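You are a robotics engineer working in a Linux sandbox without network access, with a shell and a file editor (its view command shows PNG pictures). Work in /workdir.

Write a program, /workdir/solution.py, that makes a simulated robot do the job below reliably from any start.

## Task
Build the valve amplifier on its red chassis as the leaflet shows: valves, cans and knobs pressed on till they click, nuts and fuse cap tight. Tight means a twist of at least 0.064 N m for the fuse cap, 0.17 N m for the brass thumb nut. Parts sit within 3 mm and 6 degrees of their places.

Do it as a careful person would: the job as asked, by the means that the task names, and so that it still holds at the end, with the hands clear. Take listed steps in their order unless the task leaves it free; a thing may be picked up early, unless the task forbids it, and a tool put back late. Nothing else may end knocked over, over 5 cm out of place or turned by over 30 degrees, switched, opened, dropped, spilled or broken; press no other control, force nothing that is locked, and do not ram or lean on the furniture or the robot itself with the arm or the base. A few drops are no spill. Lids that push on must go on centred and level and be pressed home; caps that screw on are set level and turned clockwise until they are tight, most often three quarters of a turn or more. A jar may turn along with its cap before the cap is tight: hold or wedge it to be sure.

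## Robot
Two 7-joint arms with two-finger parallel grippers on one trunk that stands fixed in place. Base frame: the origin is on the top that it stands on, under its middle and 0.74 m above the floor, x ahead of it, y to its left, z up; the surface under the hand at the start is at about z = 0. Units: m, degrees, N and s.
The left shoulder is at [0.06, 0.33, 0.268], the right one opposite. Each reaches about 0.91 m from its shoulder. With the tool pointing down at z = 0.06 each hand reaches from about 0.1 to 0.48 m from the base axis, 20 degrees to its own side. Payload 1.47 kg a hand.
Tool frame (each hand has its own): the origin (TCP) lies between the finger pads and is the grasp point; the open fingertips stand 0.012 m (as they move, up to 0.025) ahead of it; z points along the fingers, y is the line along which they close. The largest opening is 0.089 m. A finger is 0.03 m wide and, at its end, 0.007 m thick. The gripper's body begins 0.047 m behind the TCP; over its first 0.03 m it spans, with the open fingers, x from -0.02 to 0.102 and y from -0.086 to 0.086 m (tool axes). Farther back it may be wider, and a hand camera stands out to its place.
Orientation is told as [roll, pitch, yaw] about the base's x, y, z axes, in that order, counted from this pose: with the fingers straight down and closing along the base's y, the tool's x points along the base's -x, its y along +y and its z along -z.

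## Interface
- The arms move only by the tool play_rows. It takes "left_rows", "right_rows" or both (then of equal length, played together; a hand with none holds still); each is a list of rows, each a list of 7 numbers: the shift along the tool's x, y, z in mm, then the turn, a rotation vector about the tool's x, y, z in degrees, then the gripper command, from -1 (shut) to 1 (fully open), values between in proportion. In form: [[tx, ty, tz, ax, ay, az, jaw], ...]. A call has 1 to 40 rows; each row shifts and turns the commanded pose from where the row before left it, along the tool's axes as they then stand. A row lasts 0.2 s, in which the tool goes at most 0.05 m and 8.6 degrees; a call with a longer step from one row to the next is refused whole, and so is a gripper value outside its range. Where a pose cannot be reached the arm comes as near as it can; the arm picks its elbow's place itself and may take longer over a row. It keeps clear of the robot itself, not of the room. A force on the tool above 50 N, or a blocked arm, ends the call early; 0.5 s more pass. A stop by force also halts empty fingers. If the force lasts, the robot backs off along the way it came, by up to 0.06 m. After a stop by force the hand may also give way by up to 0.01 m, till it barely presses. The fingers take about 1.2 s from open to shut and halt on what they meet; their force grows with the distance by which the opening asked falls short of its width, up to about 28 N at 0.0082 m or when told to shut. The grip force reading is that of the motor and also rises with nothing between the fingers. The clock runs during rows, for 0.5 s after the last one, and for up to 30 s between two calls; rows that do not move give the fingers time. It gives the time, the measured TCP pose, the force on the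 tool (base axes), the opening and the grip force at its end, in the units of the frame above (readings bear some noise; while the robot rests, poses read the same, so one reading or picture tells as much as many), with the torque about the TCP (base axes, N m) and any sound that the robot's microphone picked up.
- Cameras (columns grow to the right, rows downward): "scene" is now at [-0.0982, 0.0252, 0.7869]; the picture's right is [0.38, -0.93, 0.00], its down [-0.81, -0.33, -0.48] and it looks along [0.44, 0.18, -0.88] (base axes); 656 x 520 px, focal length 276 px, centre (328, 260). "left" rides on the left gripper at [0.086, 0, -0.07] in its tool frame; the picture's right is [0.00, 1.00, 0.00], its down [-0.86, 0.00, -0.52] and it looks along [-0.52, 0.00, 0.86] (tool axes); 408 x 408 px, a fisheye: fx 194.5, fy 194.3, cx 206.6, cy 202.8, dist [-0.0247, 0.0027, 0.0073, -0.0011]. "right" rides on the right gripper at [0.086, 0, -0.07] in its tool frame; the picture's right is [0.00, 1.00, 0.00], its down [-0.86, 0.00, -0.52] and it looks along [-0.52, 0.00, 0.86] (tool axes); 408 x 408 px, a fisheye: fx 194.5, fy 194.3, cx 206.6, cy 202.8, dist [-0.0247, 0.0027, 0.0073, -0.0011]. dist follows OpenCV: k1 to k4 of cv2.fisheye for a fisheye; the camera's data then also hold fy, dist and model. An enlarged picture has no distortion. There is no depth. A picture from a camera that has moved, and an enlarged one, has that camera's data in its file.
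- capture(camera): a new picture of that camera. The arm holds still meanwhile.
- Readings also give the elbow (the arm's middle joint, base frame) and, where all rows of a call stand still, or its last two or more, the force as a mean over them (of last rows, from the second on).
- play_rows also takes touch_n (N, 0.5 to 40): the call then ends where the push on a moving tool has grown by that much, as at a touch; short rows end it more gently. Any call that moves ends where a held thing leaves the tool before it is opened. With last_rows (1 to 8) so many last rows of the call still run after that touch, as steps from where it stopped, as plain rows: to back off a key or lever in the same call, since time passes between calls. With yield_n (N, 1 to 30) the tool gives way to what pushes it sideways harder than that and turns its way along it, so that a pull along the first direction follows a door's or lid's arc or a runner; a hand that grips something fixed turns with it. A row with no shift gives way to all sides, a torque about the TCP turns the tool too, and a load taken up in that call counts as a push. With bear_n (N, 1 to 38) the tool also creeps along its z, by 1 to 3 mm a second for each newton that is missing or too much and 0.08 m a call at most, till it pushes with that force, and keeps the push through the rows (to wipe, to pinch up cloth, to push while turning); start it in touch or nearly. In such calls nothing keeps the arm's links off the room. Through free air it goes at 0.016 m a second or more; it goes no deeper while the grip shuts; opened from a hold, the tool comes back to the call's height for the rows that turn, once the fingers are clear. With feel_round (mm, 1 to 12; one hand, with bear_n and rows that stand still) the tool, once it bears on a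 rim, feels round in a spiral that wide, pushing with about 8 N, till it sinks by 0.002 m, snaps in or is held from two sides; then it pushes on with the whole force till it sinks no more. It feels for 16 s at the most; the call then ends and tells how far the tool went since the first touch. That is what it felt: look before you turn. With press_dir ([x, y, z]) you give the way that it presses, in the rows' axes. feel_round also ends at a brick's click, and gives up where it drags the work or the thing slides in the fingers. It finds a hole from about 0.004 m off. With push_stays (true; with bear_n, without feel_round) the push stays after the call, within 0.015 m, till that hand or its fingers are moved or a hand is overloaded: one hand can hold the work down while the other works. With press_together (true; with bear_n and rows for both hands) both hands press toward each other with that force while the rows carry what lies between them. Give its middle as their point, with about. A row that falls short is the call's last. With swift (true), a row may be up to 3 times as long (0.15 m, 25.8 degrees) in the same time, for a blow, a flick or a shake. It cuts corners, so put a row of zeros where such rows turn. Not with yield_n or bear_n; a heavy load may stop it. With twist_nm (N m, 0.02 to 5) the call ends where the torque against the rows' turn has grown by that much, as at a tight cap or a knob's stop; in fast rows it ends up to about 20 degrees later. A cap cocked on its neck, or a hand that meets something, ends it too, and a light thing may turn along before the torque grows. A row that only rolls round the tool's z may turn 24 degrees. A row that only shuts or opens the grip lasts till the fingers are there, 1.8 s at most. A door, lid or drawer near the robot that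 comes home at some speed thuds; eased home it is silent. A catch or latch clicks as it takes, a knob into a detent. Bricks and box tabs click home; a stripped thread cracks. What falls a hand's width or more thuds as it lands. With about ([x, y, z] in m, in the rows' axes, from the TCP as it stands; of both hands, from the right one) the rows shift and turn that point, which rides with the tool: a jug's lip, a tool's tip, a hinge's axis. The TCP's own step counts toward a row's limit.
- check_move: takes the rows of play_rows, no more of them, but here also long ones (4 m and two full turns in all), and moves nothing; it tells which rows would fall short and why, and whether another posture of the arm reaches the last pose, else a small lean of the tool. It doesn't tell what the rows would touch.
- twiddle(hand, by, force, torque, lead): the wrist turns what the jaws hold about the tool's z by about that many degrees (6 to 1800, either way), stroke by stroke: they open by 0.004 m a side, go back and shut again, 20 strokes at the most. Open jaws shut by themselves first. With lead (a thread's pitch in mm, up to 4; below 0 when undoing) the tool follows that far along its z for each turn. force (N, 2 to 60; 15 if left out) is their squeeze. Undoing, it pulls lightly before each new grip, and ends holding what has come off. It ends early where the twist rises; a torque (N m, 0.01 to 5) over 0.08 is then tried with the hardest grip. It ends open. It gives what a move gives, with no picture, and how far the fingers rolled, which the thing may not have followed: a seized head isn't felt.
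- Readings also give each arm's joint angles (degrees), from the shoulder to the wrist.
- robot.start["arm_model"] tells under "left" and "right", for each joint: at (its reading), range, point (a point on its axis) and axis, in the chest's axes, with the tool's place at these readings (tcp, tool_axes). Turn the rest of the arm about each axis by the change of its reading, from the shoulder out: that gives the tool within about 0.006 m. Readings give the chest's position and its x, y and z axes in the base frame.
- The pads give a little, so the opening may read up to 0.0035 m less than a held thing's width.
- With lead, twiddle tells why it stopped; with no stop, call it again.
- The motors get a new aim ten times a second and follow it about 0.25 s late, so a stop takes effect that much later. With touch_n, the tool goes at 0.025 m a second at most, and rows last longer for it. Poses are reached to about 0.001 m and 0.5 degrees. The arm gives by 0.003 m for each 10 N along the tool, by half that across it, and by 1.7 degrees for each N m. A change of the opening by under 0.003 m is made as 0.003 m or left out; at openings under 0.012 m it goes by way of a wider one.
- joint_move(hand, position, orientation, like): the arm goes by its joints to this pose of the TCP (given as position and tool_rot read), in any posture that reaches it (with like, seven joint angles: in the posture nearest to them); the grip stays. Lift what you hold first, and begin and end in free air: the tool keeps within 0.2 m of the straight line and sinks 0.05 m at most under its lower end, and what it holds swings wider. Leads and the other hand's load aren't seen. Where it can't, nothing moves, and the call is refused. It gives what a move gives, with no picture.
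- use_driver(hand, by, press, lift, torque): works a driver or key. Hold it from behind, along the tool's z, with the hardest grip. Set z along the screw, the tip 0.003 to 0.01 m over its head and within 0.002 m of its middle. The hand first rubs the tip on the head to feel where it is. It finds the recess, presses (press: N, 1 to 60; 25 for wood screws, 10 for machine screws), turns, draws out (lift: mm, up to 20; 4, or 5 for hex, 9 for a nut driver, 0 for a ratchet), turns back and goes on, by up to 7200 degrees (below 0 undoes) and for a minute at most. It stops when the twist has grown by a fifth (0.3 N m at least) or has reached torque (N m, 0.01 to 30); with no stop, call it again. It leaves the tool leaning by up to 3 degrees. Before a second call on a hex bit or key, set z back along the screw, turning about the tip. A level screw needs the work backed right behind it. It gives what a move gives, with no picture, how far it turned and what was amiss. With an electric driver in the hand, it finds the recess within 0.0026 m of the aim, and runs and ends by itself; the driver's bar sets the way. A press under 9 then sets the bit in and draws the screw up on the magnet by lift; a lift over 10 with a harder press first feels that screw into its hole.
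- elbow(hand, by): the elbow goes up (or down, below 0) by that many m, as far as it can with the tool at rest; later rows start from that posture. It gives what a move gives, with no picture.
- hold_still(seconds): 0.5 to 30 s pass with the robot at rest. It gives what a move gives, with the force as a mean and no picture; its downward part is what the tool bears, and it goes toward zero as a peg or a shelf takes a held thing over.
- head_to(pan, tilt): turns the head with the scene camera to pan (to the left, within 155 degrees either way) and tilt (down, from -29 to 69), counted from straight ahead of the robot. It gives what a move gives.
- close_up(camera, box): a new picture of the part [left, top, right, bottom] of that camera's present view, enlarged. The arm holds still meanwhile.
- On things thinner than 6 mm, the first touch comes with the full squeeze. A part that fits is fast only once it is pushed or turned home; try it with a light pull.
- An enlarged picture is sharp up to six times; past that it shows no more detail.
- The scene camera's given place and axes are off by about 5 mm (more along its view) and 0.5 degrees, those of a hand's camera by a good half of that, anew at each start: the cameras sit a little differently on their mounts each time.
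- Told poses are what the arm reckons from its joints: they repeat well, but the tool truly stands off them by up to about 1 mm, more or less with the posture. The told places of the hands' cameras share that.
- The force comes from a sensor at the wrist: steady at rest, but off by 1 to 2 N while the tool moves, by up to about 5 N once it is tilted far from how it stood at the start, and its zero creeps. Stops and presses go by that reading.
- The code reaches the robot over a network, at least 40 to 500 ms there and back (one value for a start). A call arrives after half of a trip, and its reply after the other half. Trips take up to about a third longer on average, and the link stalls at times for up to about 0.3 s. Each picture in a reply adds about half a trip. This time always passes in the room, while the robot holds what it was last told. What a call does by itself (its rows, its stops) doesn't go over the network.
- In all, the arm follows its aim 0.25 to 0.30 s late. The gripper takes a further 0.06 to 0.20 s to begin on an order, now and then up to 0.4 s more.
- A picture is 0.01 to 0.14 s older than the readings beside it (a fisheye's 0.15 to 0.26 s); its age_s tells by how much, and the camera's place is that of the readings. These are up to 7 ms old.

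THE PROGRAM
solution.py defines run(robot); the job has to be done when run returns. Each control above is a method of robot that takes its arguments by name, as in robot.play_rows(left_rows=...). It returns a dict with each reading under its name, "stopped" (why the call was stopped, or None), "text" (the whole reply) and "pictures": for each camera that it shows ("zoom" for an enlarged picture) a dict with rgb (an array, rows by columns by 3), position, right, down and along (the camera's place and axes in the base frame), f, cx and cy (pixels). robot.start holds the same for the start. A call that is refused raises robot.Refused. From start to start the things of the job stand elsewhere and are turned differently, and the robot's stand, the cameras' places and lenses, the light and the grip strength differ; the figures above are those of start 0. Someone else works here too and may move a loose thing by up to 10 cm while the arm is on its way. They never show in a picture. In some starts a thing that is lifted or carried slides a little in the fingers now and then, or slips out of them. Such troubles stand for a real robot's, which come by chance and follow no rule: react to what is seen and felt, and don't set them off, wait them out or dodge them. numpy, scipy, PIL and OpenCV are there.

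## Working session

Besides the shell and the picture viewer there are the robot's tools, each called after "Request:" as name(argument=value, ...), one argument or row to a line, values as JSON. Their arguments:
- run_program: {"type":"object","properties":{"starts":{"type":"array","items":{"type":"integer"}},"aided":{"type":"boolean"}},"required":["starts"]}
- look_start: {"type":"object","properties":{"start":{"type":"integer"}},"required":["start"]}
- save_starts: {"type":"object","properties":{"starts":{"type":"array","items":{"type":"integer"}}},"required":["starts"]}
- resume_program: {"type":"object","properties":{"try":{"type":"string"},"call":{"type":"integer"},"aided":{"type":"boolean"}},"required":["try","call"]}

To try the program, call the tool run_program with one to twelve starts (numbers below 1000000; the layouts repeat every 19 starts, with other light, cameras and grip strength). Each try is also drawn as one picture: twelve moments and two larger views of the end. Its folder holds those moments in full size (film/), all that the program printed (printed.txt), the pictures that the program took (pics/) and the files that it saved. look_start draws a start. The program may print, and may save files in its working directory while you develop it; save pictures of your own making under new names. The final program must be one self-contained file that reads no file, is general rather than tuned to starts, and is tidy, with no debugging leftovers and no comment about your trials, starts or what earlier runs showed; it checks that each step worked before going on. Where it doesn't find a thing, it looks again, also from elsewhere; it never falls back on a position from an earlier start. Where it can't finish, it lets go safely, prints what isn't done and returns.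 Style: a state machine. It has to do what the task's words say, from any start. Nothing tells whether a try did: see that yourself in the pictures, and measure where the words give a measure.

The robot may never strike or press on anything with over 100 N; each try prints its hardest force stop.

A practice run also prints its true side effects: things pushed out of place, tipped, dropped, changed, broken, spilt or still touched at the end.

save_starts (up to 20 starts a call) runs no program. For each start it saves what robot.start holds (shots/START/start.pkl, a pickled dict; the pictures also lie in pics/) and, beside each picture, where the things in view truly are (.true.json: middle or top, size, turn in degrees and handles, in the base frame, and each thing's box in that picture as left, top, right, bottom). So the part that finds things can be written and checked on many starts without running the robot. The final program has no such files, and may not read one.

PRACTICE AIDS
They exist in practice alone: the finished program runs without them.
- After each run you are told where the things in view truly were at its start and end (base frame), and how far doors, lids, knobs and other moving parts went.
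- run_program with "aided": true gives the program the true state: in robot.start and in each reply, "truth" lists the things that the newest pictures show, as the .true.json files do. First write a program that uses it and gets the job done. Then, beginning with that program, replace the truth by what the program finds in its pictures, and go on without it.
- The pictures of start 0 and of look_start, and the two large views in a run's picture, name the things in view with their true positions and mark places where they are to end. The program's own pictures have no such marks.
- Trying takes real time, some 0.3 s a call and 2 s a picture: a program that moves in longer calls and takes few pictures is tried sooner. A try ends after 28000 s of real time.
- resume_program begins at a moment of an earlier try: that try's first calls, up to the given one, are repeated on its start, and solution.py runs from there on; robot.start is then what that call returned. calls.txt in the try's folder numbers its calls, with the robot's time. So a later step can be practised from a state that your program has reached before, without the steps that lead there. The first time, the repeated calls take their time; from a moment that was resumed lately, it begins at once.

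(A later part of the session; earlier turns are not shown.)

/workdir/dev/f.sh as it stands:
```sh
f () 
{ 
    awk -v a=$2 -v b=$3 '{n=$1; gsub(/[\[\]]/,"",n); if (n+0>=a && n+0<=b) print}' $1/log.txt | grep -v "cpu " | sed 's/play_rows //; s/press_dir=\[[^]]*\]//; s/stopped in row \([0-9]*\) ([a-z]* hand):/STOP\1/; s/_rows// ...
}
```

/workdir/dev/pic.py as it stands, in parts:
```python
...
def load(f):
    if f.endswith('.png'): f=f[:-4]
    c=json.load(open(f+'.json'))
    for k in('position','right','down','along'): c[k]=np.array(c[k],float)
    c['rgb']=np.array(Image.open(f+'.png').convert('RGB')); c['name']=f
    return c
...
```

```bash
cd /workdir/runs; . ../dev/f.sh; f 021_start114 181 189 300; python - <<'E'
import pickle,numpy as np
d=pickle.load(open('/workdir/dev/bench114.pkl','rb')); print(d['leaflet'])
E
```

```text
181 211.2 close_up camera=right 
182 211.2 check_move right=10  every row is in reach
183 214.8 right=10 swift=True  R [215.1,219.0,428.0] [0.0,0.0,0.0] F[-0.1,-0.4,0.0] T[0.07,0.03,-0.01] w38.1/27.6 q[71,30,8,41,-4,108,-104]
184 214.8 close_up camera=right 
185 214.8 check_move right=7  every row is in reach
186 217.9 right=7 swift=True  R [426.5,53.5,397.2] [-0.2,0.7,-75.0] F[0.9,-0.6,-1.6] T[0.12,0.11,-0.02] w38.1/27.4 q[51,13,-7,73,2,94,-60] the right wrist leant on something, up to 16 N stops so far: 1 STOP6 the arm was blocked
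   [186] SETBACK the right hand did not get there: STOP6 the arm was blocked; the commanded pose is now the measured one
   [186] == RECOVER guard
187 217.9 check_move right=5  every row is in reach
188 220.2 right=5 swift=True  R [199.0,142.9,388.3] [-0.1,0.0,-59.7] F[0.1,0.0,-1.3] T[0.05,0.03,-0.01] w38.1/27.7 q[66,4,8,85,0,90,-46] the right wrist leant on something, up to 6 N stops so far: 1
189 220.2 close_up camera=right 
{'centre': array([0.60355789, 0.1915814 , 0.10755953]), 'axes': array([[ 0.91298895, -0.0348995 ,  0.40648887],
       [ 0.03188228,  0.99939083,  0.0141949 ],
       [-0.40673664,  0.        ,  0.91354546]]), 'half': array([0.05 , 0.215, 0.165]), 'round': False}
```

View /workdir/start0/pics/000_scene.png

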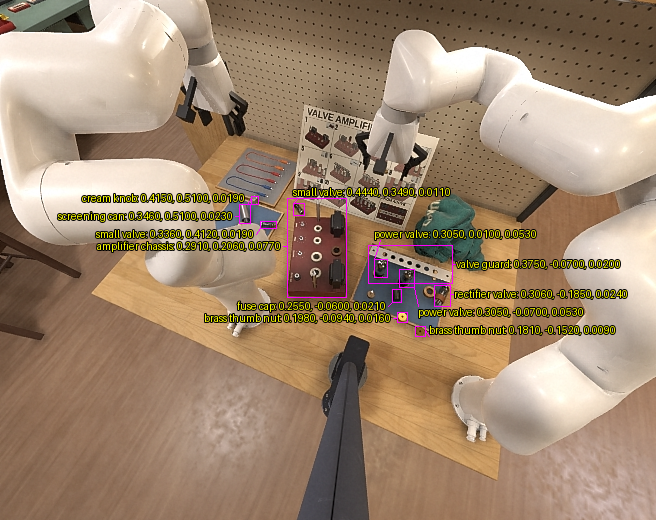

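```bash
cd /workdir/dev; cat > ../solution.py <<'E'
import numpy as np
def run(robot):
    robot.head_to(pan=0,tilt=20); p=robot.capture(camera='scene')['pictures']['scene']; print({k:np.round(v,3).tolist() for k,v in p.items() if k in('position','right','down','along','f','cx','cy')})
E
```

```text
(no output)
```

Request:
run_program(
  starts=[105],
)

```text
start 105: the program ran to its end; ended at 2 s after 2 calls; force stops 0; side effects: none; picture: runs/025_start105/film.png
truly, at the start (base frame, m): amplifier chassis middle [0.29, 0.231, 0.077], turned -147.0 degrees; fuse middle [0.23, 0.01, 0.025], turned -90.0 degrees; valve guard middle [0.375, -0.07, 0.02], turned -90.0 degrees; small valve middle [0.338, 0.464, 0.02], turned 93.0 degrees; screening can middle [0.337, 0.552, 0.023], turned 47.0 degrees; power valve middle [0.305, 0.01, 0.053], turned -90.0 degrees; small valve middle [0.296, 0.461, 0.019], turned 30.0 degrees; screening can middle [0.363, 0.41, 0.023], turned -174.0 degrees; power valve middle [0.284, -0.094, 0.024], turned 51.0 degrees; rectifier valve middle [0.144, -0.038, 0.015], turned -62.0 degrees; cream knob middle [0.147, 0.535, 0.01], turned 135.0 degrees; cream knob middle [0.386, 0.466, 0.019], turned 139.0 degrees; cream knob middle [0.205, 0.571, 0.019], turned -149.0 degrees; fuse cap middle [0.347, -0.247, 0.011], turned 97.0 degrees; brass thumb nut middle [0.22, -0.2, 0.016], turned -179.0 degrees; brass thumb nut middle [0.28, -0.211, 0.011], turned -112.0 degrees
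truly, at the end (base frame, m): amplifier chassis middle [0.29, 0.231, 0.077], turned -147.0 degrees; fuse middle [0.23, 0.01, 0.025], turned -90.0 degrees; valve guard middle [0.375, -0.07, 0.02], turned -90.0 degrees; small valve middle [0.338, 0.464, 0.02], turned 93.0 degrees; screening can middle [0.337, 0.552, 0.023], turned 47.0 degrees; power valve middle [0.305, 0.01, 0.053], turned -90.0 degrees; small valve middle [0.296, 0.461, 0.019], turned 30.0 degrees; screening can middle [0.363, 0.41, 0.023], turned -174.0 degrees; power valve middle [0.284, -0.094, 0.024], turned 51.0 degrees; rectifier valve middle [0.144, -0.038, 0.015], turned -62.0 degrees; cream knob middle [0.147, 0.535, 0.01], turned 135.0 degrees; cream knob middle [0.386, 0.466, 0.019], turned 139.0 degrees; cream knob middle [0.205, 0.571, 0.019], turned -149.0 degrees; fuse cap middle [0.347, -0.247, 0.011], turned 97.0 degrees; brass thumb nut middle [0.22, -0.2, 0.016], turned -179.0 degrees; brass thumb nut middle [0.28, -0.211, 0.011], turned -112.0 degrees
{'position': [-0.064, -0.0, 0.848], 'right': [-0.001, -1.0, 0.0], 'down': [-0.342, 0.0, -0.94], 'along': [0.94, -0.001, -0.342], 'f': 331.7, 'cx': 328.0, 'cy': 260.0}
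```

```bash
cd /workdir; wc -l dev/src/*; cat dev/mk.sh
```

```text
   141 dev/src/00_head.py
   255 dev/src/10_robot.py
   128 dev/src/20_chassis.py
   205 dev/src/30_parts.py
   241 dev/src/35_vision.py
   130 dev/src/40_bench.py
   223 dev/src/50_motion.py
   136 dev/src/55_eyes.py
   281 dev/src/60_plan.py
   353 dev/src/70_job.py
  2093 total
# usage: mk.sh 'CFG.update(...)'  -> dev build;  mk.sh final -> clean build
cd /workdir/dev
if [ "$1" = final ]; then cat src/*.py > ../solution.py; else (cat src/*.py wrap.py; echo "$1") > ../solution.py; fi
python -c "import ast;ast.parse(open('/workdir/solution.py').read())" && wc -l ../solution.py
```

```bash
cd /workdir/dev/src; cat 00_head.py 10_robot.py
```

```text
"""Builds the valve amplifier in the order of its leaflet.

The hand cameras find the chassis and the loose parts. Each part is picked up, passed to the other
hand if it does not stand upright, felt into its place and pressed or screwed home.
Lengths are in metres, except in the tables marked mm; angles are in degrees.
"""
import itertools
from dataclasses import dataclass, replace
from enum import Enum, auto
from functools import cache, cached_property, partial, reduce

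import cv2
import numpy as np
from scipy.optimize import least_squares
from scipy.spatial import cKDTree
from scipy.spatial.transform import Rotation

MM = 1e-3
UP = np.array([0.0, 0.0, 1.0])
OTHER = {"left": "right", "right": "left"}


class Setback(Exception):
    """A step did not work out, and the state machine has to recover."""


# ---------------------------------------------------------------------------------------------- geometry

def unit(v):
    v = np.asarray(v, float)
    return v / np.maximum(np.linalg.norm(v, axis=-1, keepdims=True), 1e-12)


def rotation(vector):
    return Rotation.from_rotvec(vector, degrees=True).as_matrix()


def rotation_vector(R):
    return Rotation.from_matrix(R).as_rotvec(degrees=True)


def heading(angle):
    angle = np.radians(angle)
    return np.stack([np.cos(angle), np.sin(angle), np.zeros_like(angle)], -1)


def bearing(v):
    return np.degrees(np.arctan2(v[..., 1], v[..., 0]))


def wrap(angle):
    return (angle + 180) % 360 - 180


def angle_between(a, b):
    return np.degrees(np.arccos(np.clip(np.sum(a * b, -1), -1, 1)))


def frame(z, x=None):
    """Axes with the given z, and with x as near as can be to the given one (by default a level one)."""
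    z = unit(z)
    x = np.cross(UP, z) + [1e-6, 0, 0] if x is None else np.asarray(x, float)
    x = unit(x - np.sum(x * z, -1, keepdims=True) * z)
    return np.stack(np.broadcast_arrays(x, np.cross(z, x), z), -1)


def grid(*axes):
    """All combinations of the given values, one column for each."""
    return [a.ravel() for a in np.meshgrid(*axes, indexing="ij")]


@dataclass
class Solid:
    """A box, or a cylinder along its own z."""
    centre: np.ndarray
    axes: np.ndarray
    half: np.ndarray
    round: bool = False

    def distance(self, points):
        x, y, z = np.abs(np.tensordot(self.axes, points - self.centre, (0, -1)))
        x, y = (-1.0, np.sqrt(x * x + y * y)) if self.round else (x, y)
        over = [x - self.half[0], y - self.half[1], z - self.half[2]]
        return np.sqrt(sum(np.maximum(each, 0) ** 2 for each in over)) + np.minimum(reduce(np.maximum, over), 0)

    def surface(self, step):
        """Points on its skin, about a step apart."""
        x, y, z = (np.linspace(-h, h, int(2 * h / step) + 2) for h in self.half)
        if self.round:
            angle, z = grid(np.linspace(0, 360, max(8, int(6.3 * self.half[0] / step)), endpoint=False), z)
            local = self.half[0] * heading(angle) + z[:, None] * UP
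        else:
            local = np.stack(grid(x, y, z), 1)
            local = local[np.isclose(np.abs(local), self.half).any(1)]
        return local @ self.axes.T + self.centre


def box(centre, size, yaw=0.0):
    return Solid(np.array(centre, float), rotation(yaw * UP), np.array(size) / 2)


def rod(start, end, radius):
    start, end = np.array(start, float), np.array(end, float)
    half = np.array([radius, radius, np.linalg.norm(end - start) / 2])
    return Solid((start + end) / 2, frame(end - start), half, True)


def placed(points, p, R):
    """Points given in tool axes, as they stand at each of the poses."""
    return points @ np.swapaxes(R, -1, -2) + p[..., None, :]


def clearance(points, solids):
    return np.min([solid.distance(points) for solid in solids], 0)


def bunched(points):
    """The points in equal bunches of near neighbours."""
    bunches = np.resize(points, (1, 1 << len(points).bit_length(), 3))
    while bunches.shape[1] > 64:
        widest = np.ptp(bunches, axis=1).argmax(1)[:, None, None]
        order = np.argsort(np.take_along_axis(bunches, widest, 2), 1)
        bunches = np.take_along_axis(bunches, order, 1).reshape(2 * len(bunches), -1, 3)
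    return bunches


def gaps(points, p, R, solids, limit):
    """For each pose, the least distance of the points (tool axes) from the solids, up to the limit."""
    bunches = bunched(points)
    middles = bunches.mean(1)
    radii = np.linalg.norm(bunches - middles[:, None], axis=2).max(1)
    middles, least = placed(middles, p, R), np.full(len(p), limit)
    low, high = middles.min(0, initial=9), middles.max(0, initial=-9)
    for solid in solids:
        reach = np.abs(solid.axes) @ solid.half + limit + radii[:, None]
        some = np.flatnonzero(((low < solid.centre + reach) & (high > solid.centre - reach)).all(1))
        pose, k = np.nonzero((solid.distance(middles[:, some]) - radii[some] < least[:, None]) & (least[:, None] > -0.005))
        np.minimum.at(least, pose, solid.distance(placed(bunches[some[k]], p[pose], R[pose])).min(1))
    return least


# ---------------------------------------------------------------------------------------------- the robot

FULL_OPENING = 0.0887
PAD_WIDTH, PAD_LENGTH = 0.030, 0.037
MAST = rod([0, 0, 0], [-0.03, 0, 0.7], 0.055)
PARK = {"left": (45, 0.40, 0.28), "right": (-20, 0.36, 0.28)}   # bearing and distance from the shoulder, height


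def tip_depth(opening):
    """How far the fingertips stand ahead of the TCP; the fingers swing on 55 mm links."""
    return np.sqrt(0.055 ** 2 - (opening / 2 - 0.009) ** 2) - 0.0299


def pointing_down(camera_bearing):
    return frame(-UP, heading(camera_bearing))


def finger_points(opening):
    """The skin of both fingers and their links, in tool axes."""
    inner, tip = opening / 2 / MM, tip_depth(opening) / MM
    pieces = [box([0, inner + 3.5, tip - 18.5], [30, 7, 37]).surface(5),
              box([0, inner + 10, tip - 25], [15, 6, 32]).surface(7),
              box([0, inner + 11, tip - 52], [30, 14, 30]).surface(10)]
    elbow = min(inner + 52, 86)
    for a, b in (((inner + 15, tip - 40), (elbow, tip - 66)), ((elbow, tip - 68), (50, tip - 92))):
        pieces += [np.linspace([x, *a], [x, *b], 10) for x in (-8, 0, 8)]
    finger = np.vstack(pieces) * MM
    return np.vstack([finger, finger * [1, -1, 1]])


def body_points():
    """The skin of the gripper's body, its camera and the wrist, in tool axes."""
    pieces = []
    for z in np.arange(-46, -151, -8):
        share = (-46 - z) / 104
        ring = heading(np.arange(0, 360, 10.0))
        ring = np.sign(ring) * np.abs(ring) ** (0.6 + 0.3 * share)
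        pieces.append(ring * [26 + 11 * share, 51 - 7 * share ** 3, 0] + z * UP)
    pieces += [pieces[0] * [scale, scale, 1] for scale in (0.35, 0.7)]
    pieces += [rod([0, 0, -160], [0, 0, -285], 40).surface(16),
               box([-45, 0, -101], [26, 36, 38]).surface(9),
               Solid(np.array([89.0, 0, -82]), rotation([0, -31, 0]), np.array([14.0, 14, 12])).surface(8),
               rod([33, 0, -120], [80, 0, -90], 6).surface(9)]
    return np.vstack(pieces) * MM


BODY_POINTS = body_points()


@cache
def hand_points(opening):
    return np.vstack([finger_points(opening), BODY_POINTS])


class Arm:
    """Kinematics of one arm, from the robot's own description of it."""

    def __init__(self, model, chest, chest_axes):
        chest_axes = np.array(chest_axes)
        self.at = np.array(model["at"])
        self.low, self.high = np.array(model["range"]).T
        self.points = np.array(model["point"]) @ chest_axes + chest
        self.axes = unit(np.array(model["axis"]) @ chest_axes)
        self.tcp = np.array(model["tcp"]) @ chest_axes + chest
        tool = np.array(model["tool_axes"]) @ chest_axes
        self.tool = frame(tool[2], tool[0])
        self.shoulder = self.points[1]
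        self.foot = self.shoulder * [1, 1, 0]

    def forward(self, q):
        """For rows of joint angles: the tool's position and axes, and each joint's point and axis."""
        turn, shift = np.tile(np.eye(3), (len(q), 1, 1)), np.zeros((len(q), 3))
        points, axes = [], []
        for j in range(7):
            points.append(turn @ self.points[j] + shift)
            axes.append(turn @ self.axes[j])
            turn = turn @ rotation(self.axes[j] * (q[:, j, None] - self.at[j]))
            shift = points[-1] - turn @ self.points[j]
        return turn @ self.tcp + shift, turn @ self.tool, np.stack(points, 1), np.stack(axes, 1)

    def solve(self, p, R):
        """For rows of poses: the elbow-up joint angles, and their ease (degrees left to the nearest limit)."""
        wrist = p - 0.27 * R[:, :, 2] - self.shoulder
        span = np.linalg.norm(wrist, axis=1)
        q = np.zeros((len(p), 7))
        q[:, 0] = np.sign(self.axes[0, 2]) * bearing(wrist)
        q[:, 1] = np.interp(span, [0.2, 0.45, 0.68], [-45, 0, 50])
        q[:, 3] = np.interp(span, [0.2, 0.45, 0.68], [160, 110, 35])
        q[:, 5] = 180 - q[:, 3] - q[:, 1]
        roll = np.einsum("ni,nij->nj", R[:, :, 0], self.forward(q)[1])
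        q[:, 6] = bearing(roll) * np.sign(self.axes[6] @ self.tool[:, 2])
        free = [0, 1, 3, 4, 5, 6]
        for _ in range(16):
            at, turn, points, axes = self.forward(q)
            miss = np.c_[p - at, 0.2 * np.radians(rotation_vector(R @ np.swapaxes(turn, 1, 2)))]
            J = np.concatenate([np.cross(axes, at[:, None] - points), 0.2 * axes], 2)[:, free]
            step = np.degrees(np.linalg.solve(J @ np.swapaxes(J, 1, 2) + 1e-4 * np.eye(6), J @ miss[..., None]))
            q[:, free] += step[..., 0] / np.maximum(1, np.abs(step).max(1) / 25)
        q[:, 6] = wrap(q[:, 6])
        low = np.maximum(self.low, [-110, -100, -90, 25, -140, 5, -160])
        high = np.minimum(self.high, [110, 100, 90, 180, 140, 170, 160])
        past_mast = MAST.distance(np.linspace(points[:, 3], points[:, 6], 6)).min(0) - 0.05
        ease = np.minimum(np.minimum(q - low, high - q).min(1), 500 * past_mast)
        return q, np.where(np.linalg.norm(miss, axis=1) < 0.0005, ease, -180)

    def column(self):
        return rod(self.foot, self.shoulder + 0.06 * UP, 0.072)

    def links(self, q):
        """The moving links at these joint angles, with the berth that the controller gives them."""
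        tcp, _, points, axes = (a[0] for a in self.forward(np.array([q])))
        housing = rod(self.shoulder, self.shoulder + 0.135 * np.sign(self.axes[0, 2]) * axes[1], 0.066)
        return [housing] + [rod(a, b, 0.07) for a, b in itertools.pairwise([*points[[1, 3, 4, 6]], tcp])]


class Rig:
    """The robot's controls, told in poses of the base frame. All moves start from the measured pose."""

    def __init__(self, robot):
        self.robot = robot
        self.reading = start = robot.start
        self.arms = {hand: Arm(start["arm_model"][hand], start["chest position"], start["chest axes"])
                     for hand in OTHER}
        self.jaws = {hand: self.opening(hand) for hand in OTHER}
        self.cameras = {hand: Camera(start["pictures"][hand], *self.pose(hand)) for hand in OTHER}

    def pose(self, hand):
        turn = Rotation.from_euler("xyz", self.reading[hand + "_tool_rot"], degrees=True).as_matrix()
        return np.array(self.reading[hand + "_position"]), turn * [-1, 1, -1]

    def opening(self, hand):
        return self.reading[hand + "_grip_width"]

    def force(self, hand):
        return np.array(self.reading[hand + "_ft_force"])

    def torque(self, hand):
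        return np.array(self.reading[hand + "_wrist_torque"])

    def joints(self, hand):
        return np.array(self.reading[hand + "_joint angles"])

    def told(self, words):
        return words in self.reading["text"]

    def call(self, name, **arguments):
        try:
            reply = getattr(self.robot, name)(**arguments)
        except self.robot.Refused as refusal:
            raise Setback(f"{name} was refused: {refusal}") from refusal
        if "left_position" in reply:
            self.reading = reply
        return reply

    def row(self, hand, shift=(0, 0, 0), turn=(0, 0, 0)):
        jaw = np.clip(2 * self.jaws[hand] / FULL_OPENING - 1, -1, 1)
        return [float(v) for v in (*np.divide(shift, MM), *turn, jaw)]

    def rows(self, hand, poses):
        return [self.row(hand, (p1 - p0) @ R0, rotation_vector(R0.T @ R1))
                for (p0, R0), (p1, R1) in itertools.pairwise([self.pose(hand), *poses])]

    def play(self, rows, **options):
        """Plays each hand's rows together; tells why they were stopped, if they were."""
        count = max(map(len, rows.values()))
        rows = {hand: some + [self.row(hand)] * (count - len(some)) for hand, some in rows.items()}
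        for first in range(0, count, 40):
            self.call("play_rows", **{hand + "_rows": some[first:first + 40] for hand, some in rows.items()}, **options)
            if self.reading["stopped"]:
                break
        return self.reading["stopped"]

    def follow(self, paths, **options):
        return self.play({hand: self.rows(hand, poses) for hand, poses in paths.items()}, **options)

    def reaches(self, paths):
        """Asks the controller whether the hands can go through these poses without meeting the robot."""
        count = max(map(len, paths.values()))
        keep = np.unique(np.linspace(count - 1, 0, min(count, 40)).round().astype(int))
        rows = {hand + "_rows": self.rows(hand, [poses[min(i, len(poses) - 1)] for i in keep])
                for hand, poses in paths.items()}
        return "fall short" not in self.call("check_move", **rows)["text"]

    def move(self, hand, p, R=None, step=0.03, **options):
        """Goes in a straight line; tells why it was stopped, if it was."""
        start = self.pose(hand)
        return self.follow({hand: line(start, (p, start[1] if R is None else R), step, 8)}, **options)

    def shift(self, hand, by, **options):
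        return self.move(hand, self.pose(hand)[0] + by, **options)

    def grip(self, hand, opening):
        self.jaws[hand] = opening
        self.play({hand: [self.row(hand)]})
        return self.opening(hand)

    def photograph(self, hand, points):
        """An enlarged picture that takes in the points."""
        camera = self.cameras[hand]
        return self.call("close_up", camera=hand, box=camera.box_round(points, *self.pose(hand)))["pictures"]["zoom"]


def line(start, end, step, turn):
    """Poses from one to another in steps of at most the given length and angle."""
    (p0, R0), (p1, R1) = start, end
    vector = rotation_vector(R1 @ R0.T)
    count = int(max(np.linalg.norm(p1 - p0) / step, np.linalg.norm(vector) / turn)) + 1
    return [(p0 + (p1 - p0) * k / count, rotation(vector * k / count) @ R0) for k in range(1, count + 1)]


class Camera:
    """A hand camera: its fisheye lens, its told place on the tool, the error found in that place,
    and the tones in which it sees the bench top."""

    def __init__(self, picture, p, R):
        self.lens = np.array([[picture["f"], 0, picture["cx"]], [0, picture["fy"], picture["cy"]], [0, 0, 1]])
        self.distortion = np.array(picture["dist"], float)
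        self.size = picture["rgb"].shape[0]
        self.place = (picture["position"] - p) @ R
        self.axes = R.T @ picture_axes(picture)
        self.error = np.zeros(6)
        self.wood = np.array([5.05, 0.43, 0.0])

    def box_round(self, points, p, R):
        rays = ((points - p) @ R - self.place) @ self.axes
        rays[:, 2] = np.maximum(rays[:, 2], 0.01)
        pixels = cv2.fisheye.projectPoints(rays[None], np.zeros(3), np.zeros(3), self.lens, self.distortion)[0][0]
        pixels = np.clip(pixels, 0, self.size)
        half = max(np.ptp(pixels, axis=0).max(), self.size / 6) / 2
        middle = np.clip((pixels.min(0) + pixels.max(0)) / 2, half, self.size - half)
        return [float(v) for v in np.clip([*(middle - half), *(middle + half)], 0, self.size)]


def picture_axes(picture):
    return frame(picture["along"], picture["right"])


def true_place(picture, error):
    axes = picture_axes(picture)
    return picture["position"] + axes @ error[:3], axes @ rotation(error[3:])


def project(picture, error, points):
    eye, axes = true_place(picture, error)
    rays = (points - eye) @ axes
    return picture["f"] * rays[..., :2] / np.maximum(rays[..., 2:], 1e-3) + [picture["cx"] - 0.5, picture["cy"] - 0.5]


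def on_level(picture, error, pixel, z):
    """Where the ray through a pixel meets the given height."""
    eye, axes = true_place(picture, error)
    ray = axes @ np.r_[(pixel - [picture["cx"] - 0.5, picture["cy"] - 0.5]) / picture["f"], 1]
    return eye + ray * (z - eye[2]) / ray[2]
```

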